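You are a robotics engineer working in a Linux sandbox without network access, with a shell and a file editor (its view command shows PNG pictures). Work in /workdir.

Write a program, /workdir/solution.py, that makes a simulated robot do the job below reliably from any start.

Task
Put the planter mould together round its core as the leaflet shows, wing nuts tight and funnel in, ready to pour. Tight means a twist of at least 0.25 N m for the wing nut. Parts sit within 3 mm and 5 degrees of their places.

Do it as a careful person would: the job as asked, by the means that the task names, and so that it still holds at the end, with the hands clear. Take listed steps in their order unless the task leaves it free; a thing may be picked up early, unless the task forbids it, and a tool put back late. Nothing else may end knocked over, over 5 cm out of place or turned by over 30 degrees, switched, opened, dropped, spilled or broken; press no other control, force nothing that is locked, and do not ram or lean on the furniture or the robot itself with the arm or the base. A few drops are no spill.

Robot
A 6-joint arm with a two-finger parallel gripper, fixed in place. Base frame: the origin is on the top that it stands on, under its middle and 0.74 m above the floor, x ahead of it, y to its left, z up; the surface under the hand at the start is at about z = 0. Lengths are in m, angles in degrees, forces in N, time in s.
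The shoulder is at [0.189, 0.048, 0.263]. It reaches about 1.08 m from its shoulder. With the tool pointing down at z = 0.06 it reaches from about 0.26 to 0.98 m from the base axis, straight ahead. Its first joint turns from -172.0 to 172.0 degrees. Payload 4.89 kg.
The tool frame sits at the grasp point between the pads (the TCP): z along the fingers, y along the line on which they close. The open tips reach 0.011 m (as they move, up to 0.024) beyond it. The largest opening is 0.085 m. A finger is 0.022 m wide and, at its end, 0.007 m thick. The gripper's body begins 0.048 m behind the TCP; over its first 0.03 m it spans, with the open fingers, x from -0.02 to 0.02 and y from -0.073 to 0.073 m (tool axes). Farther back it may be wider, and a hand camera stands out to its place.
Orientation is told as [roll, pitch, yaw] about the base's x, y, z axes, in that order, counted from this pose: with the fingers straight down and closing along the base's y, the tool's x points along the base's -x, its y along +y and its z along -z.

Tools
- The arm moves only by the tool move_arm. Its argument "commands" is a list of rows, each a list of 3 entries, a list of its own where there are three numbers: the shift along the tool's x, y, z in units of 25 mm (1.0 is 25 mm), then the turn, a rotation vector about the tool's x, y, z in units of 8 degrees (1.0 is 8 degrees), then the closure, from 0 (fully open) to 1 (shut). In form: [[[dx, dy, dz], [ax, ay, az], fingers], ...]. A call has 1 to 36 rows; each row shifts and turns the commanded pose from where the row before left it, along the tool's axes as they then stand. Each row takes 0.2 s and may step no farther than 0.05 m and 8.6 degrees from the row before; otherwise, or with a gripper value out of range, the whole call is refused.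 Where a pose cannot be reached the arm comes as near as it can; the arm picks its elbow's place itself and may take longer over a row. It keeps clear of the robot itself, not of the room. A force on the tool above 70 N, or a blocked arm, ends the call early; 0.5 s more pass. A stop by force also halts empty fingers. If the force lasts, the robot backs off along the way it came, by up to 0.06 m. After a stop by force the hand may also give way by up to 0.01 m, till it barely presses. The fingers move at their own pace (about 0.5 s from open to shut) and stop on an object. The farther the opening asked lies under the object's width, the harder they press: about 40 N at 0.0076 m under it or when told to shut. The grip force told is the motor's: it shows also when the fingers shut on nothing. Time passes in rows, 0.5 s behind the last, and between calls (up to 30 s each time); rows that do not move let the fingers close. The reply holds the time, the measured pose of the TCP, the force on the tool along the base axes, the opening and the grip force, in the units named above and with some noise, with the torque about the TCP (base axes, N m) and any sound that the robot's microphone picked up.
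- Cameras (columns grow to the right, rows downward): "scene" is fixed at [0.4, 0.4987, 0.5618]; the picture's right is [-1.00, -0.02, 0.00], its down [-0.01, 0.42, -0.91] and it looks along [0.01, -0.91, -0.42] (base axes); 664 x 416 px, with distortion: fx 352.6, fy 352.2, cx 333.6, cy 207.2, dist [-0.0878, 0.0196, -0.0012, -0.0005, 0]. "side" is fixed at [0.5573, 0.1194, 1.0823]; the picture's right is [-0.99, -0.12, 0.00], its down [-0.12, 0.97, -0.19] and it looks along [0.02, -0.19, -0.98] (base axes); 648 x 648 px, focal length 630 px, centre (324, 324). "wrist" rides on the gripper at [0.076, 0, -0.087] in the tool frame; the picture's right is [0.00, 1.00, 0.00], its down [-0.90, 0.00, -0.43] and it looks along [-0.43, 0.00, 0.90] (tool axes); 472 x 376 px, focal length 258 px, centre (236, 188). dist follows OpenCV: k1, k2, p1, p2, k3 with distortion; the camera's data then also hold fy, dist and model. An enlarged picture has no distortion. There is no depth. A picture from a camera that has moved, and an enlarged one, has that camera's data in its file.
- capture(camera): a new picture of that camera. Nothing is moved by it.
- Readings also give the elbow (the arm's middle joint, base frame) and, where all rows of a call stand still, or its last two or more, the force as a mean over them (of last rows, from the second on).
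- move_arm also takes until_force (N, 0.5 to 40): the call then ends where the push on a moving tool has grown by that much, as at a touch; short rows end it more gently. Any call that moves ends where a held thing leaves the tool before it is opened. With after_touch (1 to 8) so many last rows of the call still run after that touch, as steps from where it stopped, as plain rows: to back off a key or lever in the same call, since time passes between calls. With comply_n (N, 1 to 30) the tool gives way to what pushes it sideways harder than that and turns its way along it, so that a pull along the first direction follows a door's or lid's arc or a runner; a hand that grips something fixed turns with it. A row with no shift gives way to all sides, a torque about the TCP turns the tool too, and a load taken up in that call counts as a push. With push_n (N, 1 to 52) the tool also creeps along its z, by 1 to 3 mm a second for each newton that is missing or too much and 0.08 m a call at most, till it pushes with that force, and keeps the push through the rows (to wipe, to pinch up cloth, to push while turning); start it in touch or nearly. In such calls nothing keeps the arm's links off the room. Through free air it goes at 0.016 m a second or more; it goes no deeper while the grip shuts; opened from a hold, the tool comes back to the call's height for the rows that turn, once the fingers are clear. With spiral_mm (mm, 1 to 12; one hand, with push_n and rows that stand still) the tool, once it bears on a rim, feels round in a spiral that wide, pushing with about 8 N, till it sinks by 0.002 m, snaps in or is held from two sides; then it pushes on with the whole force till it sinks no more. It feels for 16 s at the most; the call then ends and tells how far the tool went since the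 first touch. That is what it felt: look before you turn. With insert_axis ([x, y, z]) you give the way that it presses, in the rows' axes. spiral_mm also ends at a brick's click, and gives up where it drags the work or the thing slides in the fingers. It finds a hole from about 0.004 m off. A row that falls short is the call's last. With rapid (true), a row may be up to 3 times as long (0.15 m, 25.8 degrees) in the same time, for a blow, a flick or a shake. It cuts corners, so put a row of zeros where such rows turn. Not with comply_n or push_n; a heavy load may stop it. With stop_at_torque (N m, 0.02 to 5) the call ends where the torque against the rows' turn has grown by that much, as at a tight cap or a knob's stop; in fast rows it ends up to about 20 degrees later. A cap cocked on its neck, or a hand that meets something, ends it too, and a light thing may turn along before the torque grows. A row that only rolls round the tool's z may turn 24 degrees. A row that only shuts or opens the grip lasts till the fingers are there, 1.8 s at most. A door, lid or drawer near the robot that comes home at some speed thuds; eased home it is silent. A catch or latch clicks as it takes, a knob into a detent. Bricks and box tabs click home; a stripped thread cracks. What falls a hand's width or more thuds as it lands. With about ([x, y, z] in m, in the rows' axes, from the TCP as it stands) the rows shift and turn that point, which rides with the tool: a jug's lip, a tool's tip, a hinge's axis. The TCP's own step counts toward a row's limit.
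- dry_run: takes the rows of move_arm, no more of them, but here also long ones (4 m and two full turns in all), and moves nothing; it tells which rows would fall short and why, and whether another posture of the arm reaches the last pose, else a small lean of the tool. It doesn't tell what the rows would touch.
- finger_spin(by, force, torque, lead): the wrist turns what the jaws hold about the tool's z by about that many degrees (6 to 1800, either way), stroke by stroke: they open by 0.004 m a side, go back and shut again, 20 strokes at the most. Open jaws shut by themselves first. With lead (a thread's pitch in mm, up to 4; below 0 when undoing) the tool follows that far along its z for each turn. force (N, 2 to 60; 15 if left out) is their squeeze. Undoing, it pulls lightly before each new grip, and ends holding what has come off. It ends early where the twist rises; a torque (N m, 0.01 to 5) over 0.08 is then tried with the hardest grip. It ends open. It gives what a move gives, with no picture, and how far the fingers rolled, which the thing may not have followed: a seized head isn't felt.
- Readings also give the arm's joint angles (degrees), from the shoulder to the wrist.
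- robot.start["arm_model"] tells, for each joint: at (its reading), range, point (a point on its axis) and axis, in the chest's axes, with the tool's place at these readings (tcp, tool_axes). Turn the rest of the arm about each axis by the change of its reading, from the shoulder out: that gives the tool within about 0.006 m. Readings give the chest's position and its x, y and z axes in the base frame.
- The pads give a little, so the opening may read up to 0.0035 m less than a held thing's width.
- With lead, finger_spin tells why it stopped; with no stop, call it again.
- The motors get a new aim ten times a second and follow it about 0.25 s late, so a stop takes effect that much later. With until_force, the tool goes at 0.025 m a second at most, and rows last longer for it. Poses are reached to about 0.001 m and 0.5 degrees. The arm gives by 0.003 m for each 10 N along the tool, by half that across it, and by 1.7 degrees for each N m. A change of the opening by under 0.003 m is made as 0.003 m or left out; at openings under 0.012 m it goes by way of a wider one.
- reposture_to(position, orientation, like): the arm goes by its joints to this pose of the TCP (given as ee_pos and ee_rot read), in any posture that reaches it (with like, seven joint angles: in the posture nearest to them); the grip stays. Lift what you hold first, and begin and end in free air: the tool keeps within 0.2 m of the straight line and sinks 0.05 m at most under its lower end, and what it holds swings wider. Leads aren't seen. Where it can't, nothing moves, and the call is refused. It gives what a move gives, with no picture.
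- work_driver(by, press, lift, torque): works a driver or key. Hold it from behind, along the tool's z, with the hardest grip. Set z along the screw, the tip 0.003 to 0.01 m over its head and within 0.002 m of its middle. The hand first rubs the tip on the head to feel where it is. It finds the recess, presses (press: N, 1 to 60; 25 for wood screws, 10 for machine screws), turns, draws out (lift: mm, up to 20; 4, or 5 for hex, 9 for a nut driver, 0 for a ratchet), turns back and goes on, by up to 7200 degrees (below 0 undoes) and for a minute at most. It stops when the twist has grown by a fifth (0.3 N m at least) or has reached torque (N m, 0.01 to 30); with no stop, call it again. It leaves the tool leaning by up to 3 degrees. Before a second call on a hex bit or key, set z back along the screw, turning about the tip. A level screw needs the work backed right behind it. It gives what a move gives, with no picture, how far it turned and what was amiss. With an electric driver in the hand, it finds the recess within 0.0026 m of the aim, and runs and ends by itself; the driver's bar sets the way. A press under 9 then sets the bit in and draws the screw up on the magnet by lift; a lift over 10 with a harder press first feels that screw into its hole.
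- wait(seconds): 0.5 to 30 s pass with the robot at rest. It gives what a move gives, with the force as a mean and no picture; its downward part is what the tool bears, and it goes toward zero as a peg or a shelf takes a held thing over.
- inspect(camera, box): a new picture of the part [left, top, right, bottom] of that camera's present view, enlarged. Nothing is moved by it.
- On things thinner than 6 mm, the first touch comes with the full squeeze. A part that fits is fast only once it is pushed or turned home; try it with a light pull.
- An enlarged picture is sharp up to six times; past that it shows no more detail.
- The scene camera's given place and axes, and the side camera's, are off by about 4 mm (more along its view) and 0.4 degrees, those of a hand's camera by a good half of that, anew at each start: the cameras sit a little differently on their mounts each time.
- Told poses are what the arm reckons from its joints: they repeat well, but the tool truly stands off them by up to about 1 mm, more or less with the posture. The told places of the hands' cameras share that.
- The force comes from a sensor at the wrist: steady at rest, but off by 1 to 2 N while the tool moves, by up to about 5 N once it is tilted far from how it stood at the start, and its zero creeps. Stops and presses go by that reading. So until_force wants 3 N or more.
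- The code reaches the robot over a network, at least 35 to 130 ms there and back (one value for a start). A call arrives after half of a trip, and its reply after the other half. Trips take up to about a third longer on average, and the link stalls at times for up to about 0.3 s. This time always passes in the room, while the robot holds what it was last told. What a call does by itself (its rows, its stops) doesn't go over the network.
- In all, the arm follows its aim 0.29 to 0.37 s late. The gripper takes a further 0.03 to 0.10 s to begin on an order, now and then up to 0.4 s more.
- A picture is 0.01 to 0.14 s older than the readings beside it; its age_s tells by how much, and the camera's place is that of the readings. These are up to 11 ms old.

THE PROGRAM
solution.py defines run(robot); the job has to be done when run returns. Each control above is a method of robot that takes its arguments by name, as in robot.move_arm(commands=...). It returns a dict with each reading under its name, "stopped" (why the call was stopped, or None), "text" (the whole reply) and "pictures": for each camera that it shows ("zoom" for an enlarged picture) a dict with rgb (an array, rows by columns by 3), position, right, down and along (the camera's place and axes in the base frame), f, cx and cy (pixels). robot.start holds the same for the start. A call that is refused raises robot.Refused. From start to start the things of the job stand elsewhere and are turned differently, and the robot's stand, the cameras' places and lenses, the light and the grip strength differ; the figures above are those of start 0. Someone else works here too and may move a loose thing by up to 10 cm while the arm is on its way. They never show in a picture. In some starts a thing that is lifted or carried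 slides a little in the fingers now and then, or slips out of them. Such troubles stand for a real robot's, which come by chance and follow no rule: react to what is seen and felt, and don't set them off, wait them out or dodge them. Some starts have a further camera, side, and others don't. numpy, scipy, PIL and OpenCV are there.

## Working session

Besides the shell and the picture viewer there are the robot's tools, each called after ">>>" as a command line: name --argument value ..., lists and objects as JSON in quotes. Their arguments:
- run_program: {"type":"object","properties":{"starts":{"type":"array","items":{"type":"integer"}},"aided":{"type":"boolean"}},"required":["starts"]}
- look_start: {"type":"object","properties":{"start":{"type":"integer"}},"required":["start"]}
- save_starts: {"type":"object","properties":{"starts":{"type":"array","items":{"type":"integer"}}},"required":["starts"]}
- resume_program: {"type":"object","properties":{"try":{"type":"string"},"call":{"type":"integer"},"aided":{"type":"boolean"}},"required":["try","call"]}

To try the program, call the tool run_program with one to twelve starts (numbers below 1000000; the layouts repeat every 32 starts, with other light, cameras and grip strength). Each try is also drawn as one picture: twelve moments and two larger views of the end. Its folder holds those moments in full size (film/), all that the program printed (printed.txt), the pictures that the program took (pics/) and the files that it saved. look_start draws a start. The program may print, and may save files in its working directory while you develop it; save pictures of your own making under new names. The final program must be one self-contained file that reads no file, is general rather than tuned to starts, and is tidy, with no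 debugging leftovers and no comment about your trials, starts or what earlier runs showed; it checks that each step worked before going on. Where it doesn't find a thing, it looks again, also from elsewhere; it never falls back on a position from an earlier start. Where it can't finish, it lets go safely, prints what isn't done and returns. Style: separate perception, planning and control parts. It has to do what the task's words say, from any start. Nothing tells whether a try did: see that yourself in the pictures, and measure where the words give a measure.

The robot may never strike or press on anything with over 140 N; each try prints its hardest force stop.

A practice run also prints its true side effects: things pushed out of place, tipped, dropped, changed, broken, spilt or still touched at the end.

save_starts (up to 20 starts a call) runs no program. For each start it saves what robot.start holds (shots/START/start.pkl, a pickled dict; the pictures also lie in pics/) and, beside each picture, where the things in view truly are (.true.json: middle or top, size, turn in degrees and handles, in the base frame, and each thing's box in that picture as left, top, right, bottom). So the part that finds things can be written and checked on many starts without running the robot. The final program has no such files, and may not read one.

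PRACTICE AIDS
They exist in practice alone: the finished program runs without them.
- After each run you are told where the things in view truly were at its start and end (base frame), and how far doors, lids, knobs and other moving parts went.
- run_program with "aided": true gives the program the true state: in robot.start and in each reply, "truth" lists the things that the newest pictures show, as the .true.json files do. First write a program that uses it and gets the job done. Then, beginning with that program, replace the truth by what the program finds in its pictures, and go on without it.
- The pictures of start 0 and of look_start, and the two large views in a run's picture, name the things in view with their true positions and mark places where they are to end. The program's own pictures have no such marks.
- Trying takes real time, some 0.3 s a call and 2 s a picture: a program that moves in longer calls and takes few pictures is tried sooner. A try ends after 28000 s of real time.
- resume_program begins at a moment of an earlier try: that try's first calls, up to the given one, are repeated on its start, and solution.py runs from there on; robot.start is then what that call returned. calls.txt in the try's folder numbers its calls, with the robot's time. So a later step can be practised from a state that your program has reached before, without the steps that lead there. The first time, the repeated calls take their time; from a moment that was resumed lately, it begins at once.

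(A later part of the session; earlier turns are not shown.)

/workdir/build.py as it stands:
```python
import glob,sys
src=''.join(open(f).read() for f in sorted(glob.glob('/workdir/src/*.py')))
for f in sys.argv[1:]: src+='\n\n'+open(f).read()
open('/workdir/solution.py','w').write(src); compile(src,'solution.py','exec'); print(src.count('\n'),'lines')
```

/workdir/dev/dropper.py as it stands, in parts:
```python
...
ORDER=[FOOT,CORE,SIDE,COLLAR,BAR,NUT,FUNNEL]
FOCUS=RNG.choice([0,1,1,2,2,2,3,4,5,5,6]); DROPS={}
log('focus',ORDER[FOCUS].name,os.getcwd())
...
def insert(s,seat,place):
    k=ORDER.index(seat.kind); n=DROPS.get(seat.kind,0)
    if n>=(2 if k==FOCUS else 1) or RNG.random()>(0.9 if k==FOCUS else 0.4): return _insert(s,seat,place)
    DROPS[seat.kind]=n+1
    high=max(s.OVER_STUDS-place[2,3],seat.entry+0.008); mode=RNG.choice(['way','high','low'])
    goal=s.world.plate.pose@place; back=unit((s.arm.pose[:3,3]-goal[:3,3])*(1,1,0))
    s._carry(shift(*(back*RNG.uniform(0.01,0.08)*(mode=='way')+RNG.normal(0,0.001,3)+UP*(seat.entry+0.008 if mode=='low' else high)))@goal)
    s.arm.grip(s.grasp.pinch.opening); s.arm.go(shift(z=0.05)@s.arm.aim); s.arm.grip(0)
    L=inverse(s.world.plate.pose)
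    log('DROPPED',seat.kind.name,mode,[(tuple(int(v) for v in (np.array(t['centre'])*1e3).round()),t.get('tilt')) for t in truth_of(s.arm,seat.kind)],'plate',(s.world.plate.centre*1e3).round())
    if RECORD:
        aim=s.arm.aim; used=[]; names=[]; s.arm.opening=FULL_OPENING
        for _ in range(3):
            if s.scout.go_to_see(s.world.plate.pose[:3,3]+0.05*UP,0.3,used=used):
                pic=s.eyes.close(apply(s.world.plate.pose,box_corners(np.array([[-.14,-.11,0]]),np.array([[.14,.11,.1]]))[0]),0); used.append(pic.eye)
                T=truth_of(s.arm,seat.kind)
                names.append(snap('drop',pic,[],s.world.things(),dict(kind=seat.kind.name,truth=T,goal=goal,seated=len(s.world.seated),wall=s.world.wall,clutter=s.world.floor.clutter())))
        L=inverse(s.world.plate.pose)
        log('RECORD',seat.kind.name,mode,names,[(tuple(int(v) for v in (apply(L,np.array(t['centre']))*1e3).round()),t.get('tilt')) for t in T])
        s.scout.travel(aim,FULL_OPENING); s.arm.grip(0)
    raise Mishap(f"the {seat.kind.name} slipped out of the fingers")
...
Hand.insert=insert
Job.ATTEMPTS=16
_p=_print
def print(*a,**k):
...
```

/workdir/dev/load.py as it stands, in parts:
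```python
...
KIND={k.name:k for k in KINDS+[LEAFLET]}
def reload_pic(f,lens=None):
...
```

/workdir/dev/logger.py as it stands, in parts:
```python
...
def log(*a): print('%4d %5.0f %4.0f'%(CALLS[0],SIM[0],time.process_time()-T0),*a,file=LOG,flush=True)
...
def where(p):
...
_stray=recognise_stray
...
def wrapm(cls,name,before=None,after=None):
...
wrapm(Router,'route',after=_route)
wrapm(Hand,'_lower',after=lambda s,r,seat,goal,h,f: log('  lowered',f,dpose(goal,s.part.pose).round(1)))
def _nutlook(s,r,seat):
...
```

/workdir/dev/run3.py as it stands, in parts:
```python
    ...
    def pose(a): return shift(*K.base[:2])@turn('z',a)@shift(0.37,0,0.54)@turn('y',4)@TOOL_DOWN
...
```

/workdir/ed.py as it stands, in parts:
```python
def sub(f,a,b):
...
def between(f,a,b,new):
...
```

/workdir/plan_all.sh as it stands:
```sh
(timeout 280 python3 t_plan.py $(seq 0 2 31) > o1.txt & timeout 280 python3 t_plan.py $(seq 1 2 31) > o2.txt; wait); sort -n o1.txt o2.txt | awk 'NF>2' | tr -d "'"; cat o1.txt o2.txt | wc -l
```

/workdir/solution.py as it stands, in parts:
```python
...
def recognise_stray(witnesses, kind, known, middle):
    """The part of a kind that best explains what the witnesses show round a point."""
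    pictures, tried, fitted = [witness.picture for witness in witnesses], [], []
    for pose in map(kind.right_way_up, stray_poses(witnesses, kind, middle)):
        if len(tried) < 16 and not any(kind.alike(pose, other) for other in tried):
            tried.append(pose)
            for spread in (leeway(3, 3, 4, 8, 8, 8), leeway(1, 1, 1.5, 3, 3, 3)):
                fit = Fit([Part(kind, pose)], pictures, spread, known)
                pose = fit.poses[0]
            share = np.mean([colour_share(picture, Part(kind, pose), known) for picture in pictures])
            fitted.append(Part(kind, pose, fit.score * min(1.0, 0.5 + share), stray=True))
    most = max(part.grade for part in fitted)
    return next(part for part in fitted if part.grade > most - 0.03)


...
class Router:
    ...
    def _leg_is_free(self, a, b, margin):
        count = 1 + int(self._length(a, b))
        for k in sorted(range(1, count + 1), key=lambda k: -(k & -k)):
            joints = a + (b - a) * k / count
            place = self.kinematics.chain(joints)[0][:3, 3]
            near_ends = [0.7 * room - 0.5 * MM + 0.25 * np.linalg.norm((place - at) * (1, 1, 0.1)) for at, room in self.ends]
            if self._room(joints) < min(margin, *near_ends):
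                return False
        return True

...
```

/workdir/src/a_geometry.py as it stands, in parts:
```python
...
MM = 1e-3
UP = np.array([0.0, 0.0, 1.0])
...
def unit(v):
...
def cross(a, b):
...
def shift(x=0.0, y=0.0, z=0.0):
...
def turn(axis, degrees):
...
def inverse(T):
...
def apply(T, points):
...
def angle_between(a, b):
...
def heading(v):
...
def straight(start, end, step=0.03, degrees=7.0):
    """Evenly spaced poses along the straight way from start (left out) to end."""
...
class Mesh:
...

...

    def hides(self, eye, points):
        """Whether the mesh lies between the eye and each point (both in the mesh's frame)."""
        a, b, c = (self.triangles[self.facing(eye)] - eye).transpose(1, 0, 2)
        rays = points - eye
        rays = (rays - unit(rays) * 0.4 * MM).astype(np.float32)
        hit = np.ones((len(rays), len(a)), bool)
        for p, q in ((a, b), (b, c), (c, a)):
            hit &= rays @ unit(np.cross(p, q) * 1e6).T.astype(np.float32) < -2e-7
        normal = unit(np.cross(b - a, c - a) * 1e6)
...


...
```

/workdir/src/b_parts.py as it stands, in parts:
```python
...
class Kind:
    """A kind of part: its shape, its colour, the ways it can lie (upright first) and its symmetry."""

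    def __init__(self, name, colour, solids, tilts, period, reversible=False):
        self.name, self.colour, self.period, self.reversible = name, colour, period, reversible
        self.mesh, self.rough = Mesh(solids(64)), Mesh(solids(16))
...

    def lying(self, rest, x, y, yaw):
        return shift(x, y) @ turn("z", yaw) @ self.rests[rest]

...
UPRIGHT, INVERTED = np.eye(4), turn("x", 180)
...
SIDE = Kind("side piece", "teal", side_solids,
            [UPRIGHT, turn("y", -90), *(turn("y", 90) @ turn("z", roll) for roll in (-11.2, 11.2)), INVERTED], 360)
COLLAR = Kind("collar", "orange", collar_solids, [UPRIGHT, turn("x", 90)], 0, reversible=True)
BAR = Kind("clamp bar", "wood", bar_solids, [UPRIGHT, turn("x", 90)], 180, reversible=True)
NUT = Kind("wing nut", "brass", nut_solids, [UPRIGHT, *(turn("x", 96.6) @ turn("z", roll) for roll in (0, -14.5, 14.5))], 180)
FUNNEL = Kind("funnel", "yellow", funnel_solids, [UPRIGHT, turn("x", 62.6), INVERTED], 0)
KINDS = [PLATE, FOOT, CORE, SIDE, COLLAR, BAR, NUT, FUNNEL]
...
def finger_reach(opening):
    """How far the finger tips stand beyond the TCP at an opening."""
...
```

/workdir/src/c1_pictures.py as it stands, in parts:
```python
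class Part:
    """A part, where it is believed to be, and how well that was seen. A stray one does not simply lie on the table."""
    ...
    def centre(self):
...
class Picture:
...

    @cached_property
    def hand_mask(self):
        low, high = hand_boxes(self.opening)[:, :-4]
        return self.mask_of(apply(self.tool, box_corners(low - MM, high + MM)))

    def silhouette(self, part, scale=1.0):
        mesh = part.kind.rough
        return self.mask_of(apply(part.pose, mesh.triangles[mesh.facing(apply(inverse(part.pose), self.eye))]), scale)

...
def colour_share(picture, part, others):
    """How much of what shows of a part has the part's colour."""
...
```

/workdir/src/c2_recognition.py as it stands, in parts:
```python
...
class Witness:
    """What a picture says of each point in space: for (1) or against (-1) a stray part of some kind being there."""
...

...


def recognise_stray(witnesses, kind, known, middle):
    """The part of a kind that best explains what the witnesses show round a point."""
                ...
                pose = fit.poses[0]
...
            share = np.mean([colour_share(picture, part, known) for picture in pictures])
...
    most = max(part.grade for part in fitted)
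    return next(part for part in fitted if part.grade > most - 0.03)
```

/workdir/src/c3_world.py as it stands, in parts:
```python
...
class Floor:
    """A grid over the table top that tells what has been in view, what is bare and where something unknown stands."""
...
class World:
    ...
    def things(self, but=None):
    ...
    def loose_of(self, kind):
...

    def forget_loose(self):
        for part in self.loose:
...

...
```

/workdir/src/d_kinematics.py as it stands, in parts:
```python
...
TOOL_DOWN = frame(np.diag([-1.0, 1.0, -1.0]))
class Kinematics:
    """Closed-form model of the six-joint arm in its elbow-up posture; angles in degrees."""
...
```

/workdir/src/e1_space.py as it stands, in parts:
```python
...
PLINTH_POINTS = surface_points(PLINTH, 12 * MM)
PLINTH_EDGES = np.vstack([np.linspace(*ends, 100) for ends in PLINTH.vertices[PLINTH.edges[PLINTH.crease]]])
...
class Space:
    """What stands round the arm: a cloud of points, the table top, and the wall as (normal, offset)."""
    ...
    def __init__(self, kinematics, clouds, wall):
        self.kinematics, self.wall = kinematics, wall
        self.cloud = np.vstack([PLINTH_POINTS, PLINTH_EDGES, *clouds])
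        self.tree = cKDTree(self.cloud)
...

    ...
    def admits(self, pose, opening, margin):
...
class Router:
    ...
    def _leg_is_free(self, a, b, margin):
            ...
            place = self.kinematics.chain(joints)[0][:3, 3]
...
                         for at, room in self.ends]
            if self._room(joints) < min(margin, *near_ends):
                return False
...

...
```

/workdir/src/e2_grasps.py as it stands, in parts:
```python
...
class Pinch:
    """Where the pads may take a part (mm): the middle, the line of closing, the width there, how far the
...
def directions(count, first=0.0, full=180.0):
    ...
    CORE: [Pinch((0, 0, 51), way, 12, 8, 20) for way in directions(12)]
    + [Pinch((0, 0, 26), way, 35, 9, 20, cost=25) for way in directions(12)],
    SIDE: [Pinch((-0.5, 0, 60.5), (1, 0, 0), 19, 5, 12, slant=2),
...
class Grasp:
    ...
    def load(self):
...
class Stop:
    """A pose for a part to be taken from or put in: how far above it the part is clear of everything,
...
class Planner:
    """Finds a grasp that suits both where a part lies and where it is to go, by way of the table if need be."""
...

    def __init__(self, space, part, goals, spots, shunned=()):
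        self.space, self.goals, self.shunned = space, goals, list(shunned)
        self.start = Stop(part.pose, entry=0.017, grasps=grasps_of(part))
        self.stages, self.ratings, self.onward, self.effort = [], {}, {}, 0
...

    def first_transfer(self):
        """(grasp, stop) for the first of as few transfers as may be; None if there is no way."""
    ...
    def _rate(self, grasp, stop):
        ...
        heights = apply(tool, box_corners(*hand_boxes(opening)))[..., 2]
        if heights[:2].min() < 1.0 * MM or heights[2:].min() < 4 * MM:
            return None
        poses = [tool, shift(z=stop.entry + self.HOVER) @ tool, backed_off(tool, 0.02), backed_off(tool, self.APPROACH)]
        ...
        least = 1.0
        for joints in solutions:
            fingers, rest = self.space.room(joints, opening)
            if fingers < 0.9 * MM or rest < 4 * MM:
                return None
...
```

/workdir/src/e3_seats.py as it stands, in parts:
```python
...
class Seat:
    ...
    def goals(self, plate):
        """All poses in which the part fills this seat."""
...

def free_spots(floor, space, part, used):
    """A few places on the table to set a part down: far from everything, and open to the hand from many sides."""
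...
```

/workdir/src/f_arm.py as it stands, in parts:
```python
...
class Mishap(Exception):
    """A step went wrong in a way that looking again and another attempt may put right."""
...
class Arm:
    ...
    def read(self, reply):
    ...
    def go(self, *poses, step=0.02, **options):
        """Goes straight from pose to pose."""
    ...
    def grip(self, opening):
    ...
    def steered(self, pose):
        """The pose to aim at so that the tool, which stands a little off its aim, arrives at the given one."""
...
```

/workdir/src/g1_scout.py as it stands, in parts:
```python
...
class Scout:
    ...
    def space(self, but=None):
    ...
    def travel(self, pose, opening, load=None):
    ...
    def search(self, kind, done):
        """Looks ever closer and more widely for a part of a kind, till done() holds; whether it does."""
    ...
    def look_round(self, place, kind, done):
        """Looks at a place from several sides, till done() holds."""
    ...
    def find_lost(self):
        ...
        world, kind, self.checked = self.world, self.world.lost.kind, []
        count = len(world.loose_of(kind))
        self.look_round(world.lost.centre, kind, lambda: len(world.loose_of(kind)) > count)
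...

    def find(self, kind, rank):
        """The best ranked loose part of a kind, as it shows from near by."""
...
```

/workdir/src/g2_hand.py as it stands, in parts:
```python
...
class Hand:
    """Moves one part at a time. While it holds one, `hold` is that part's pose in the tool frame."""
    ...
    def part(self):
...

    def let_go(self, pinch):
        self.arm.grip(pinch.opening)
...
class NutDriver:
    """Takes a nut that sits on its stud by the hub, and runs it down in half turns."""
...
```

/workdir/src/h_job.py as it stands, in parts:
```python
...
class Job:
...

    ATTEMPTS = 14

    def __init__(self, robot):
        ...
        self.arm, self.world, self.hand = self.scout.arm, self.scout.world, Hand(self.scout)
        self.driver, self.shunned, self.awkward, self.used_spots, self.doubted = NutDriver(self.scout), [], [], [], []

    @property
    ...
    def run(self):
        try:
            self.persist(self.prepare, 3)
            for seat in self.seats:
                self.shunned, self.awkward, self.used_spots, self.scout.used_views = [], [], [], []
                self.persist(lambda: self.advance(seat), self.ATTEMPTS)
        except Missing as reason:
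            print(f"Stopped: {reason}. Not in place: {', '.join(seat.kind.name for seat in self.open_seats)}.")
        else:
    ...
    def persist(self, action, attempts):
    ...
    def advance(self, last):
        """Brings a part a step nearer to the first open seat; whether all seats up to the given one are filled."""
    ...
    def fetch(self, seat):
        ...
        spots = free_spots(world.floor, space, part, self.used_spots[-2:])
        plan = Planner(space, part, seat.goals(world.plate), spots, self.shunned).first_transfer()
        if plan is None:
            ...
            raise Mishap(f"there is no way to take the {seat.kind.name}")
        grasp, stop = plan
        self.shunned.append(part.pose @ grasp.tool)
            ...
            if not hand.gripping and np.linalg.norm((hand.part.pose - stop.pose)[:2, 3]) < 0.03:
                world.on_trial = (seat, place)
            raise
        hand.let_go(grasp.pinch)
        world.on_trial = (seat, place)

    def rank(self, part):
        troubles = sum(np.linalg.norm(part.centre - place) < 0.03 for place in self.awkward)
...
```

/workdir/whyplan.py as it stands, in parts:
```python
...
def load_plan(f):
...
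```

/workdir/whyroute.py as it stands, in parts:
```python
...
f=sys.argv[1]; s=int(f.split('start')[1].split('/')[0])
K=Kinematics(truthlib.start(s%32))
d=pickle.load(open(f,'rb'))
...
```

```bash
cd /workdir && cat ed.py && sed -n '/^class Part/,/^class /p' src/c1_pictures.py | head -40 && cat > e.py <<'E'
from ed import *
sub('e1','''            near_ends = [0.7 * room - 0.5 * MM + 0.25 * np.linalg.norm((place - at) * (1, 1, 0.1)) for at, room in self.ends]
''','''            near_ends = [room - 0.3 * abs(room) - 0.5 * MM + 0.25 * np.linalg.norm((place - at) * (1, 1, 0.1))
                         for at, room in self.ends]
''')
sub('a_','''    def hides(self, eye, points):''','''    def encloses(self, points):
        """Whether each point lies inside, as the solid angle that the surface takes up round it tells."""
        a, b, c = unit(self.triangles - points[:, None, None]).transpose(2, 0, 1, 3)
        angles = np.arctan2(np.sum(a * np.cross(b, c), axis=2), 1 + np.sum(a * b + b * c + c * a, axis=2))
        return angles.sum(axis=1) > np.pi

    def hides(self, eye, points):''')
sub('b_','''    def lying(self, rest, x, y, yaw):''','''    @cached_property
    def bulk(self):
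        """Points spread through the part's material."""
        points = np.random.default_rng(0).uniform(self.mesh.vertices.min(axis=0), self.mesh.vertices.max(axis=0), (900, 3))
        return points[self.rough.encloses(points)][:100]

    def lying(self, rest, x, y, yaw):''')
sub('c2','''def recognise_stray(''','''def overlap(part, known):
    """The share of a part that would lie inside the table or the known things."""
    bulk = apply(part.pose, part.kind.bulk)
    inside = [other.kind.rough.encloses(apply(inverse(other.pose), bulk)) for other in known
              if np.linalg.norm(other.centre - part.centre) < other.kind.radius + part.kind.radius]
    return np.any([bulk[:, 2] < 0, *inside], axis=0).mean()


def recognise_stray(''')
sub('c2','''            share = np.mean([colour_share(picture, Part(kind, pose), known) for picture in pictures])
            fitted.append(Part(kind, pose, fit.score * min(1.0, 0.5 + share), stray=True))
''','''            part = Part(kind, pose, stray=True)
            share = np.mean([colour_share(picture, part, known) for picture in pictures])
            part.grade = fit.score * min(1.0, 0.5 + share) * np.interp(overlap(part, known), (0.1, 0.25), (1, 0))
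            fitted.append(part)
''')
E
python3 e.py && cat > t_stray.py <<'E'
exec(open('dev/load.py').read())
import re
for d in sys.argv[1:]:
    for l in open(f'runs/{d}/log.txt'):
        m=re.search(r'STRAY o(\d+) (\d) (.*) middle',l)
        if not m: continue
        P=[reload_pic(f'runs/{d}/o{int(m[1])+k:03d}_stray.pkl') for k in range(int(m[2]))]
        kind=KIND[P[0][0].extra['kind']]; known=P[0][2]; t0=time.time()
        W=[Witness(p[0],kind,known) for p in P]; p=recognise_stray(W,kind,known,P[0][0].extra['middle'])
        print(d,m[1],'was',m[3],'ov %.2f'%overlap(P[0][1][0],known),'| now %.2f'%p.grade,(p.centre*1e3).round(),'tilt %.0f'%angle_between(p.pose[:3,2],UP),'ov %.2f'%overlap(p,known),'%.0fs'%(time.time()-t0),flush=True)
E
(python3 t_stray.py 023_start36 023_start60 023_start44 023_start54 > o1.txt & python3 t_stray.py 023_start39 023_start61 023_start33 023_start51 > o2.txt; wait); cat o1.txt o2.txt
```

```text
def sub(f,a,b):
    f=f if '/' in f else __import__('glob').glob(f'/workdir/src/{f}*.py')[0]
    s=open(f).read(); assert s.count(a)==1,(f,s.count(a),a); open(f,'w').write(s.replace(a,b))
def between(f,a,b,new):
    f=f if '/' in f else __import__('glob').glob(f'/workdir/src/{f}*.py')[0]
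    s=open(f).read(); i=s.index(a); j=s.index(b,i) if b else len(s); open(f,'w').write(s[:i]+new+s[j:])
class Part:
    """A part, where it is believed to be, and how well that was seen. A stray one does not simply lie on the table."""

    def __init__(self, kind, pose, grade=0.0, stray=False):
        self.kind, self.pose, self.grade, self.stray = kind, pose, grade, stray

    @property
    def centre(self):
        return apply(self.pose, self.kind.centre)

    @property
    def points(self):
        return apply(self.pose, self.kind.points)


# ======================================================================================
# Perception: pictures
# ======================================================================================

EDGE_BINS = 12
TABLE_HUE = (0.38, 0.12)
COLOURS = {"grey": (-0.55, -0.1, -0.2, 0.12), "teal": (-9, -0.45, -0.2, 0.2), "blue": (-9, -0.2, -9, -0.18),
           "orange": (0, 9, 0.08, 9), "wood": (-0.45, 0.03, 0.05, 0.45), "brass": (-0.4, 0.12, 0.15, 9),
           "yellow": (-0.35, 0.05, 0.45, 9)}
WARM = ("orange", "wood", "brass", "yellow")
LOOKALIKES = {"grey": ("grey", "teal"), "teal": ("teal",), "blue": ("blue", "teal"), **dict.fromkeys(WARM, WARM)}


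def widened(mask, pixels):
    return cv2.distanceTransform((~mask).astype(np.uint8), cv2.DIST_L2, 3) <= pixels


class Picture:
023_start36 034 was 0.94 foot@178,-518,10 y-13 r0 tilt 177 ov 0.23 | now 0.86 [ 177. -520.   35.] tilt 3 ov 0.02 25s
023_start60 049 was 0.93 side@512,172,65 y113 r0 tilt 42 ov 0.00 | now 0.93 [512. 172.  65.] tilt 42 ov 0.00 20s
023_start60 055 was 0.93 side@569,234,34 y-86 r2 tilt 90 ov 0.00 | now 0.93 [569. 234.  34.] tilt 90 ov 0.00 20s
023_start60 092 was 0.93 side@502,168,58 y140 r0 tilt 0 ov 0.99 | now 0.00 [494. 145.  58.] tilt 0 ov 0.98 19s
023_start44 030 was 0.73 core@165,-141,30 y-134 r0 tilt 0 ov 0.02 | now 0.73 [ 165. -141.   30.] tilt 0 ov 0.02 13s
023_start44 041 was 0.87 core@134,-506,39 y13 r0 tilt 113 ov 0.00 | now 0.87 [ 134. -506.   39.] tilt 113 ov 0.00 16s
023_start54 034 was 0.92 foot@561,-87,16 y-34 r0 tilt 155 ov 0.00 | now 0.92 [561. -87.  16.] tilt 155 ov 0.00 12s
023_start39 039 was 0.45 core@261,-449,31 y19 r1 tilt 155 ov 0.09 | now 0.45 [ 261. -449.   31.] tilt 155 ov 0.09 23s
023_start39 044 was 0.00 core@69,-393,-22 y-111 r0 tilt 14 ov 0.97 | now 0.00 [  69. -393.  -22.] tilt 14 ov 0.97 8s
023_start39 052 was 0.84 core@262,-439,55 y46 r0 tilt 21 ov 0.00 | now 0.84 [ 262. -439.   55.] tilt 21 ov 0.00 18s
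023_start39 073 was 0.86 side@224,-483,59 y138 r0 tilt 14 ov 0.00 | now 0.86 [ 224. -483.   59.] tilt 14 ov 0.00 20s
023_start61 142 was 0.96 funn@582,-61,145 y85 r0 tilt 0 ov 0.00 | now 0.96 [582. -61. 145.] tilt 0 ov 0.00 27s
023_start33 064 was 0.85 side@451,-162,37 y-96 r3 tilt 100 ov 0.00 | now 0.85 [ 451. -162.   37.] tilt 100 ov 0.00 18s
023_start51 153 was 0.78 side@149,-283,34 y-3 r2 tilt 89 ov 0.00 | now 0.78 [ 149. -283.   34.] tilt 89 ov 0.00 14s
```

```bash
cd /workdir && cat > e.py <<'E'
from ed import *
sub('c2','(0.1, 0.25), (1, 0)','(0.08, 0.2), (1, 0)')
# closed fingers must clear the neighbours too; pinches that failed at the seat
sub('e2','''        for joints in solutions:
            fingers, rest = self.space.room(joints, opening)
''','''        for joints, width in [(solutions[0], grasp.pinch.width)] + [(joints, opening) for joints in solutions]:
            fingers, rest = self.space.room(joints, width)
''')
sub('e2','''    def __init__(self, space, part, goals, spots, shunned=()):
        self.space, self.goals, self.shunned = space, goals, list(shunned)
''','''    def __init__(self, space, part, goals, spots, shunned=(), unfit=()):
        """Shunned are tool poses that have failed to take the part; unfit are pinches that have failed to seat it."""
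        self.space, self.goals, self.shunned, self.unfit = space, goals, list(shunned), unfit
''')
sub('e2','''        if heights[:2].min() < 1.0 * MM or heights[2:].min() < 4 * MM:
''','''        if heights[:2].min() < 1.0 * MM or heights[2:].min() < 4 * MM or (stop.grasps is None and grasp.pinch in self.unfit):
''')
sub('e2','''    + [Pinch((0, 0, 26), way, 35, 9, 20, cost=25) for way in directions(12)],''','''    + [Pinch((0, 0, 26), way, 35, 9, 20, cost=25) for way in directions(12)] + [Pinch((0, 0, 30), UP, 60, 4, 14, cost=60)],''')
sub('e3','''def free_spots(''','''def shove_of(space, part, floor):
    """The two ends of a stroke with which the shut fingers push a hemmed-in part into the open; None if there is no room."""
    points, height = part.points, part.centre[2] + 2 * MM
    taller = cKDTree(space.cloud[space.cloud[:, 2] > points[:, 2].min() + 0.012, :2])
    crowded, table, strokes = Space(space.kinematics, [*space.clouds, points], space.wall), floor.inside(0.05), []
    for way in directions(24, full=360):
        for length in (0.01, 0.02, 0.03, 0.04, 0.05, 0.06):
            goal = part.centre + length * way
            if space.tree.query(points[::3] + length * way + 5 * MM * UP)[0].min() < 2.5 * MM or not floor.at(table, goal[None])[0]:
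                break
            if length > 0.025:
                strokes.append((min(taller.query(goal[:2])[0], 0.12) + 0.3 * length, way, length))
    for _, way, length in sorted(strokes, key=lambda stroke: -stroke[0]):
        behind = ((part.centre - points[points[:, 2] > height - 2 * MM]) @ way).max() + 0.018
        for lean, yaw in itertools.product((0, 20, -20, 40, -40), range(0, 360, 30)):
            start = (shift(*(part.centre - behind * way)[:2], height) @ turn("z", heading(way) + yaw) @ turn("y", lean)
                     @ TOOL_DOWN @ shift(z=-finger_reach(0)))
            end = shift(*(length + 0.01) * way) @ start
            if all(crowded.admits(pose, 0, 2.5 * MM) for pose in straight(shift(z=0.05) @ start, start, 0.0125)[::-1]) and all(
                    space.admits(pose, 0, 2.5 * MM) for pose in straight(start, end, 0.01) + [shift(z=0.05) @ end]):
                return start, end
    return None


def free_spots(''')
sub('e1','''        self.kinematics, self.wall = kinematics, wall
''','''        self.kinematics, self.clouds, self.wall = kinematics, clouds, wall
''')
sub('g2','''    def let_go(self, pinch):''','''    def shove(self, part, start, end):
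        """Pushes a part with the shut fingers; it then has to be found again."""
        arm = self.arm
        arm.grip(0)
        self.scout.travel(shift(z=0.05) @ start, 0)
        if not arm.go(arm.steered(start), step=0.005, until_force=6):
            arm.go(arm.steered(end), step=0.005, until_force=8)
        self.world.loose.remove(part)
        self.world.lost = Part(part.kind, shift(*(arm.pose - start)[:2, 3]) @ part.pose)
        arm.go(shift(z=0.05) @ arm.aim, step=0.012)

    def let_go(self, pinch):''')
sub('c3','''    def forget_loose(self):''','''    def accounts_for(self, kind):
        """Whether the places of all parts of a kind are known."""
        return sum(part.kind is kind for part in (*self.things(), self.newest) if part) >= kind.count

    def forget_loose(self):''')
between('g1','''        count = len(world.loose_of(kind))''','''    def find(self''','''        self.look_round(world.lost.centre, kind, lambda: world.accounts_for(kind))
        world.lost = None
        self.search(kind, lambda: world.accounts_for(kind))

''')
sub('b_','''"""A kind of part: its shape, its colour, the ways it can lie (upright first) and its symmetry."""

    def __init__(self, name, colour, solids, tilts, period, reversible=False):
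        self.name, self.colour, self.period, self.reversible = name, colour, period, reversible''','''"""A kind of part: its shape, its colour, the ways it can lie (upright first), its symmetry and how many there are."""

    def __init__(self, name, colour, solids, tilts, period, reversible=False, count=1):
        self.name, self.colour, self.period, self.reversible, self.count = name, colour, period, reversible, count''')
sub('b_','''INVERTED], 360)
COLLAR''','''INVERTED], 360, count=4)
COLLAR''')
sub('b_','''NUT = Kind("wing nut", "brass", nut_solids, [UPRIGHT, *(turn("x", 96.6) @ turn("z", roll) for roll in (0, -14.5, 14.5))], 180)''','''NUT = Kind("wing nut", "brass", nut_solids,
           [UPRIGHT, *(turn("x", 96.6) @ turn("z", roll) for roll in (0, -14.5, 14.5))], 180, count=2)''')
between('h_','''        plan = Planner(space''','''        grasp, stop = plan''','''        unfit = [pinch for pinch in self.misfits if self.misfits.count(pinch) > 1]
        plan = Planner(space, part, seat.goals(world.plate), spots, self.shunned, unfit).first_transfer()
        if plan is None:
            return self.make_way(part, space)
''')
sub('h_','''                world.on_trial = (seat, place)
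            raise
''','''                world.on_trial = (seat, place)
            self.misfits += [grasp.pinch] * hand.gripping
            raise
''')
sub('h_','''    def rank(self, part):''','''    def make_way(self, part, space):
        """A part that cannot be taken is next planned for with fewer scruples, and after that pushed elsewhere."""
        self.awkward.append(part.centre)
        if not part.stray or self.misfits:
            part.stray, self.misfits = True, []
            return
        stroke = shove_of(space, part, self.world.floor)
        if stroke is None:
            raise Mishap(f"there is no way to take the {part.kind.name}")
        self.hand.shove(part, *stroke)

    def rank(self, part):''')
sub('h_','''        self.driver, self.shunned, self.awkward, self.used_spots, self.doubted = NutDriver(self.scout), [], [], [], []
''','''        self.driver, self.doubted = NutDriver(self.scout), []
        self.start_afresh()

    def start_afresh(self):
        """Forgets the grasps, parts, spots and views that have been tried for the last seat."""
        self.shunned, self.misfits, self.awkward, self.used_spots, self.scout.used_views = [], [], [], [], []
''')
sub('h_','''                self.shunned, self.awkward, self.used_spots, self.scout.used_views = [], [], [], []
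                self.persist(lambda: self.advance(seat), self.ATTEMPTS)
''','''                self.persist(lambda: self.advance(seat), self.ATTEMPTS)
                self.start_afresh()
''')
sub('h_','''            self.persist(self.prepare, 3)
''','''            self.persist(self.prepare, 3)
            self.start_afresh()
''')
sub('h_','ATTEMPTS = 14','ATTEMPTS = 20')
E
python3 e.py && cat > t_shove.py <<'E'
import sys; F=sys.argv[1:]; sys.argv=sys.argv[:1]
exec(open('whyplan.py').read().split("if __name__")[0])
for f in F:
    s=int(f.split('start')[1].split('/')[0]); d=pickle.load(open(f,'rb')); K=Kinematics(start(s%32))
    sp=Space(K,[d['cloud'][len(PLINTH_POINTS)+len(PLINTH_EDGES):]],d['wall']); part=Part(KIND[d['kind']],d['pose'],stray=True)
    fl=Floor(); fl.outline=np.array([[-1,-1],[1,-1],[1,1],[-1,1]],float)
    t0=time.time(); pl=Planner(sp,part,[Stop(*g) for g in d['goals']],d['spots']); r=pl.first_transfer(); t1=time.time()
    st=shove_of(sp,part,fl)
    print(f,part.kind.name,(part.centre*1e3).round(),'plan',r and (r[0].pinch.width,r[1].grasps is None),'%.0fs'%(t1-t0),'shove',st and ((st[0][:3,3]*1e3).round(),((st[1]-st[0])[:3,3]*1e3).round(),'tilt %.0f'%angle_between(st[0][:3,2],-UP)),'%.0fs'%(time.time()-t1),flush=True)
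E
python3 t_shove.py runs/023_start51/plan159.pkl runs/023_start44/plan044.pkl runs/021_start16/plan094.pkl runs/022_start1/plan116.pkl runs/022_start30/plan111.pkl runs/022_start26/plan077.pkl runs/022_start4/plan104.pkl $(ls runs/023_start54/plan*.pkl | head -1)
```

```text
runs/023_start51/plan159.pkl side piece [ 149. -283.   34.] plan None 0s shove (array([ 200., -313.,   61.]), array([-43.,  25.,   0.]), 'tilt 0') 1s
runs/023_start44/plan044.pkl core [ 134. -506.   39.] plan None 0s shove (array([  95., -538.,   64.]), array([61., 35.,  0.]), 'tilt 20') 0s
runs/021_start16/plan094.pkl side piece [306. 571.  56.] plan None 0s shove None 0s
runs/022_start1/plan116.pkl collar [ 478. -238.   62.] plan None 2s shove None 0s
runs/022_start30/plan111.pkl collar [ 181. -536.   62.] plan None 2s shove None 0s
runs/022_start26/plan077.pkl side piece [ 210. -545.   47.] plan (0.019, True) 0s shove None 0s
runs/022_start4/plan104.pkl side piece [ 158. -509.   42.] plan None 0s shove None 0s
runs/023_start54/plan037.pkl foot piece [561. -87.  16.] plan None 0s shove (array([ 635., -107.,   43.]), array([-68.,  18.,   0.]), 'tilt 0') 2s
```

```bash
cd /workdir && cat > e.py <<'E'
from ed import *
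sub('e3','''                strokes.append((min(taller.query(goal[:2])[0], 0.12) + 0.3 * length, way, length))
''','''                off_reach = max(0.0, abs(np.linalg.norm((goal - space.kinematics.base)[:2]) - 0.6) - 0.22)
                strokes.append((min(taller.query(goal[:2])[0], 0.12) + 0.3 * length - off_reach, way, length))
''')
s=open('dev/logger.py').read()
s=s.replace("wrapm(Hand,'_lower'","wrapm(Hand,'shove',before=lambda s,p,a,b: log(' SHOVE',where(p),((b-a)[:3,3]*1e3).round()))\nwrapm(Hand,'_lower'")
open('dev/logger.py','w').write(s)
s=open('dev/dropper.py').read().replace("Job.ATTEMPTS=16\n","").replace("FOCUS=RNG.choice([0,1,1,2,2,2,3,4,5,5,6])","FOCUS=RNG.choice([1,2,2,2,2,3,3,4,5,6])").replace("(0.9 if k==FOCUS else 0.4)","(0.9 if k==FOCUS else 0.4 if k else 0.15)")
open('dev/dropper.py','w').write(s)
E
python3 e.py && python3 t_shove.py runs/023_start51/plan159.pkl runs/023_start44/plan044.pkl; sed -i 's/truthlib.start(s%32)/truthlib.start(s%32)/' whyroute.py; for s in 34 37; do python3 whyroute.py runs/023_start$s/route001.pkl | tail -1; done; python3 build.py dev/logger.py dev/dropper.py; bash plan_all.sh | grep -E "FAIL|slow|^[0-9]+$" | cut -c1-100
```

```text
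runs/023_start51/plan159.pkl side piece [ 149. -283.   34.] plan None 0s shove (array([ 200., -313.,   61.]), array([-35.,  20.,   0.]), 'tilt 0') 1s
runs/023_start44/plan044.pkl core [ 134. -506.   39.] plan None 0s shove (array([  95., -538.,   64.]), array([61., 35.,  0.]), 'tilt 20') 0s
route True
route True
2524 lines
5 15s wing:slow9 
6 14s wing:slow8 |funn:40>23v 
12 11s core:35>35 |wing:slow6 
18 10s foot:FAIL([ 186. -194.] q118 sh0 spots0) {table: 16, self0: 3, ok: 19, ik1: 2, ik0: 128, plin
26 22s wing:slow17 |wing:20>20s 
32
```

```bash
cd /workdir && cat > e.py <<'E'
from ed import *
between('e3','def shove_of(','def free_spots(','''def drag_of(space, part, floor):
    """The two ends of a stroke in which the shut fingers, set on a hemmed-in part, draw it into the open; or None."""
    points, table, strokes = part.points, floor.inside(0.05), []
    top = points[np.argmax(points[:, 2] - 0.5 * np.linalg.norm((points - part.centre)[:, :2], axis=1))]
    taller = cKDTree(space.cloud[space.cloud[:, 2] > points[:, 2].min() + 0.012, :2])
    for way in directions(24, full=360):
        for length in 0.01 * np.arange(1, 8):
            goal = part.centre + length * way
            if space.tree.query(points[::3] + length * way + 5 * MM * UP)[0].min() < 2.5 * MM or not floor.at(table, goal[None]):
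                break
            off_reach = max(0.0, abs(np.linalg.norm((goal - space.kinematics.base)[:2]) - 0.6) - 0.22)
            strokes.append((min(taller.query(goal[:2])[0], 0.12) + 0.3 * length - off_reach, length * way))
    for _, stroke in sorted(strokes, key=lambda entry: -entry[0])[:40]:
        for lean, yaw in itertools.product((0, 20, -20), range(0, 360, 30)):
            start = shift(*top) @ turn("z", yaw) @ turn("y", lean) @ TOOL_DOWN @ shift(z=-finger_reach(0))
            end = shift(*stroke) @ start
            if all(space.admits(shift(z=z) @ pose, 0, 3 * MM) for z in (0, 0.025, 0.05) for pose in [start, *straight(start, end, 0.012)]):
                return start, end
    return None


''')
sub('e1','''        self.kinematics, self.clouds, self.wall = kinematics, clouds, wall
''','''        self.kinematics, self.wall = kinematics, wall
''')
between('g2','    def shove(','    def let_go(','''    def drag(self, part, start, end):
        """Draws a part along under the shut fingers; it then has to be found again."""
        arm, stroke = self.arm, shift(*(end - start)[:3, 3])
        arm.grip(0)
        self.scout.travel(shift(z=0.05) @ start, 0)
        if arm.go(shift(z=0.01) @ start, shift(z=-0.008) @ start, step=0.003, until_force=4):
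            arm.go(shift(z=-0.8 * MM) @ arm.aim)
            arm.go(stroke @ arm.aim, step=0.005, until_force=12)
        self.world.loose.remove(part)
        self.world.lost = Part(part.kind, shift(*(arm.pose - start)[:2, 3]) @ part.pose)
        arm.go(shift(z=0.05) @ arm.aim, step=0.012)

''')
sub('h_','shove_of','drag_of'); sub('h_','hand.shove','hand.drag'); sub('h_','and after that pushed elsewhere','and after that drawn elsewhere')
sub('/workdir/dev/logger.py',"wrapm(Hand,'shove',before=lambda s,p,a,b: log(' SHOVE'","wrapm(Hand,'drag',before=lambda s,p,a,b: log(' DRAG'")
E
python3 e.py && sed -i 's/shove_of/drag_of/' t_shove.py && python3 t_shove.py runs/023_start51/plan159.pkl runs/023_start44/plan044.pkl runs/021_start16/plan094.pkl runs/022_start1/plan116.pkl runs/022_start4/plan104.pkl && python3 build.py dev/logger.py dev/dropper.py && grep -n "drop\|DROPPED" runs/023_start51/calls.txt | head -3; sed -n '470,480p' runs/023_start51/calls.txt | cut -c1-100
```

```text
runs/023_start51/plan159.pkl side piece [ 149. -283.   34.] plan None 0s shove (array([ 165., -285.,   75.]), array([7., 7., 0.]), 'tilt 0') 0s
runs/023_start44/plan044.pkl core [ 134. -506.   39.] plan None 0s shove (array([ 131., -526.,   92.]), array([68., 18.,  0.]), 'tilt 0') 0s
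runs/021_start16/plan094.pkl side piece [306. 571.  56.] plan None 0s shove None 0s
runs/022_start1/plan116.pkl collar [ 478. -238.   62.] plan None 1s shove None 0s
runs/022_start4/plan104.pkl side piece [ 158. -509.   42.] plan None 0s shove None 0s
2521 lines
470 729.0 s inspect
471 733.4 s move_arm
472 733.5 s inspect
473 742.3 s inspect
474 742.6 s inspect
475 742.8 s inspect
476 744.7 s move_arm
477 744.8 s inspect
478 749.7 s move_arm
479 749.8 s inspect
480 752.1 s move_arm
```

```bash
cd /workdir && cat > t.py <<'E'
import sys; sys.argv=sys.argv[:1]
exec(open('whyplan.py').read().split("if __name__")[0])
for f in ['runs/023_start51/plan159.pkl','runs/022_start4/plan104.pkl']:
  sp,part,goals,spots=load_plan(f); P=part.points; print(part.centre,P.min(0),P.max(0))
  for way in directions(12,full=360):
    out=[]
    for l in (0.01,0.02,0.04,0.07):
        d,i=sp.tree.query(P[::3]+l*way+0.005*UP); out.append('%.1f@%s'%(d.min()*1e3,(sp.cloud[i[d.argmin()]]*1e3).round().astype(int)))
    print(round(heading(way)),*out)
E
python3 t.py
```

```text
[ 0.15 -0.28  0.03] [ 0.11 -0.32  0.02] [ 0.18 -0.25  0.05]
0 1.2@[ 157 -317   26] 1.7@[ 156 -316   25] 3.8@[ 161 -316   26] 6.5@[ 192 -315   22]
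30 1.8@[ 159 -313   26] 4.0@[ 161 -279   22] 3.6@[ 174 -295   22] 14.4@[ 170 -286   22]
60 3.7@[ 145 -295   22] 3.9@[ 150 -299   22] 3.9@[ 160 -273   22] 11.9@[ 147 -257   21]
90 3.6@[ 141 -298   22] 3.9@[ 141 -289   22] 3.8@[ 140 -269   22] 6.6@[ 142 -250   22]
120 4.0@[ 131 -306   22] 3.9@[ 133 -280   22] 3.8@[ 122 -274   22] 10.1@[ 129 -260   22]
150 4.2@[ 135 -303   22] 3.7@[ 121 -305   22] 3.8@[ 107 -278   22] 7.4@[  97 -285   22]
180 2.1@[ 108 -315   29] 1.4@[ 102 -312   41] 1.9@[  96 -314   29] 0.9@[ 102 -312   37]
-150 1.1@[ 109 -318   29] 0.9@[ 108 -324   29] 1.6@[  93 -319   49] 0.6@[ 100 -328   53]
-120 1.2@[ 147 -325   26] 1.5@[ 108 -324   29] 0.6@[ 138 -338   29] 0.4@[ 126 -339   29]
-90 1.4@[ 151 -326   26] 0.5@[ 152 -333   26] 0.6@[ 153 -358   41] 0.4@[ 150 -365   46]
-60 1.0@[ 152 -325   26] 0.6@[ 159 -313   26] 0.5@[ 171 -348   26] 0.4@[ 167 -376   46]
-30 0.5@[ 160 -319   26] 0.8@[ 165 -326   26] 0.6@[ 153 -333   31] 0.3@[ 181 -344   29]
[ 0.16 -0.51  0.04] [ 0.13 -0.53  0.01] [ 0.19 -0.49  0.08]
0 0.4@[ 147 -528   31] 0.5@[ 172 -526   40] 0.3@[ 187 -530   40] 0.6@[ 213 -518   77]
30 0.6@[ 167 -510   40] 0.2@[ 197 -498   79] 0.4@[ 189 -498   26] 0.8@[ 203 -493   29]
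60 0.5@[ 166 -501   18] 0.8@[ 181 -497   69] 1.1@[ 174 -483   26] 1.0@[ 183 -458   13]
90 0.5@[ 180 -503   78] 1.1@[ 128 -505   24] 1.0@[ 143 -459   21] 1.5@[ 136 -458   21]
120 0.6@[ 131 -501   25] 0.7@[ 133 -484   24] 0.7@[ 135 -484   25] 1.1@[  95 -460   21]
150 0.9@[ 172 -497   25] 0.4@[ 158 -478   18] 0.5@[  97 -509   60] 0.7@[ 119 -453   21]
180 0.6@[ 156 -490   28] 0.1@[ 126 -529   30] 0.7@[ 140 -502   25] 0.6@[  87 -518   40]
-150 0.3@[ 164 -493   25] 0.4@[ 161 -520   53] 0.6@[ 147 -512   18] 1.5@[  98 -549   21]
-120 0.4@[ 179 -506   76] 0.2@[ 171 -518   25] 0.4@[ 152 -545   40] 0.1@[ 146 -556   18]
-90 0.1@[ 181 -500   37] 0.2@[ 138 -527   28] 0.2@[ 171 -546   80] 0.2@[ 181 -566   18]
-60 0.4@[ 180 -500   59] 0.4@[ 190 -530   71] 0.3@[ 201 -531   18] 0.7@[ 189 -578   25]
-30 0.1@[ 189 -506   25] 0.3@[ 158 -525   63] 0.5@[ 216 -517   67] 0.3@[ 210 -562   28]
```

```bash
cd /workdir && cat > e.py <<'E'
from ed import *
sub('e3','''    taller = cKDTree(space.cloud[space.cloud[:, 2] > points[:, 2].min() + 0.012, :2])
''','''    tall = space.cloud[space.cloud[:, 2] > points[:, 2].min() + 0.011]
    obstacles, footprints = cKDTree(tall), cKDTree(tall[:, :2])
''')
sub('e3','''            if space.tree.query(points[::3] + length * way + 5 * MM * UP)[0].min() < 2.5 * MM or not floor.at(table, goal[None]):
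''','''            if obstacles.query(points[::3] + length * way)[0].min() < 2.5 * MM or not floor.at(table, goal[None]):
''')
sub('e3','min(taller.query','min(footprints.query')
E
python3 e.py && python3 t_shove.py runs/023_start51/plan159.pkl runs/023_start44/plan044.pkl && python3 build.py dev/logger.py && mkdir -p snap/src_024 && cp src/* snap/src_024/; grep -n "DROPPED" runs/023_start51/log.txt runs/023_start44/log.txt | cut -c1-80
```

```text
runs/023_start51/plan159.pkl side piece [ 149. -283.   34.] plan None 0s shove (array([ 165., -285.,   75.]), array([70.,  0.,  0.]), 'tilt 0') 0s
runs/023_start44/plan044.pkl core [ 134. -506.   39.] plan None 0s shove (array([ 131., -526.,   92.]), array([68., 18.,  0.]), 'tilt 0') 0s
2483 lines
runs/023_start51/log.txt:70:  82   123   27 DROPPED foot piece low [((150, -382,
runs/023_start51/log.txt:423: 451   702  115 DROPPED side piece low [((185, -387
runs/023_start44/log.txt:62:  72   110   27 DROPPED foot piece low [((119, -576,
runs/023_start44/log.txt:89: 101   161   36 DROPPED core way [((135, -507, 38), 
```

```bash
cd /workdir && python3 build.py dev/logger.py dev/dropper.py
cat > ev.sh <<'E'
#!/bin/bash
# ev.sh RUN start...: the events of tries
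r=$1; shift
for s in "$@"; do echo "=== $s"; grep -E "DROPPED|##|STRAY|plan NONE|NO ROUTE|DRAG|Traceback" runs/${r}_start$s/log.txt | sed -E 's/^ *([0-9]+) +[0-9]+ +[0-9]+/\1/; s/Trying again: //; s/ +/ /g; s/ plate \[.*//; s/ middle.*//; s/stopped on the way: stopped in row [0-9]+: the held thing left.*/REAL SLIP/' | grep -v "slipped out of the fingers\|is assembled" | cut -c1-125 | awk '{k=$2 $3 $4 $5 $6 $7 $8; if (seen[k]++<3) print}' | head -${N:-22}; done
E
```

```text
2522 lines
```

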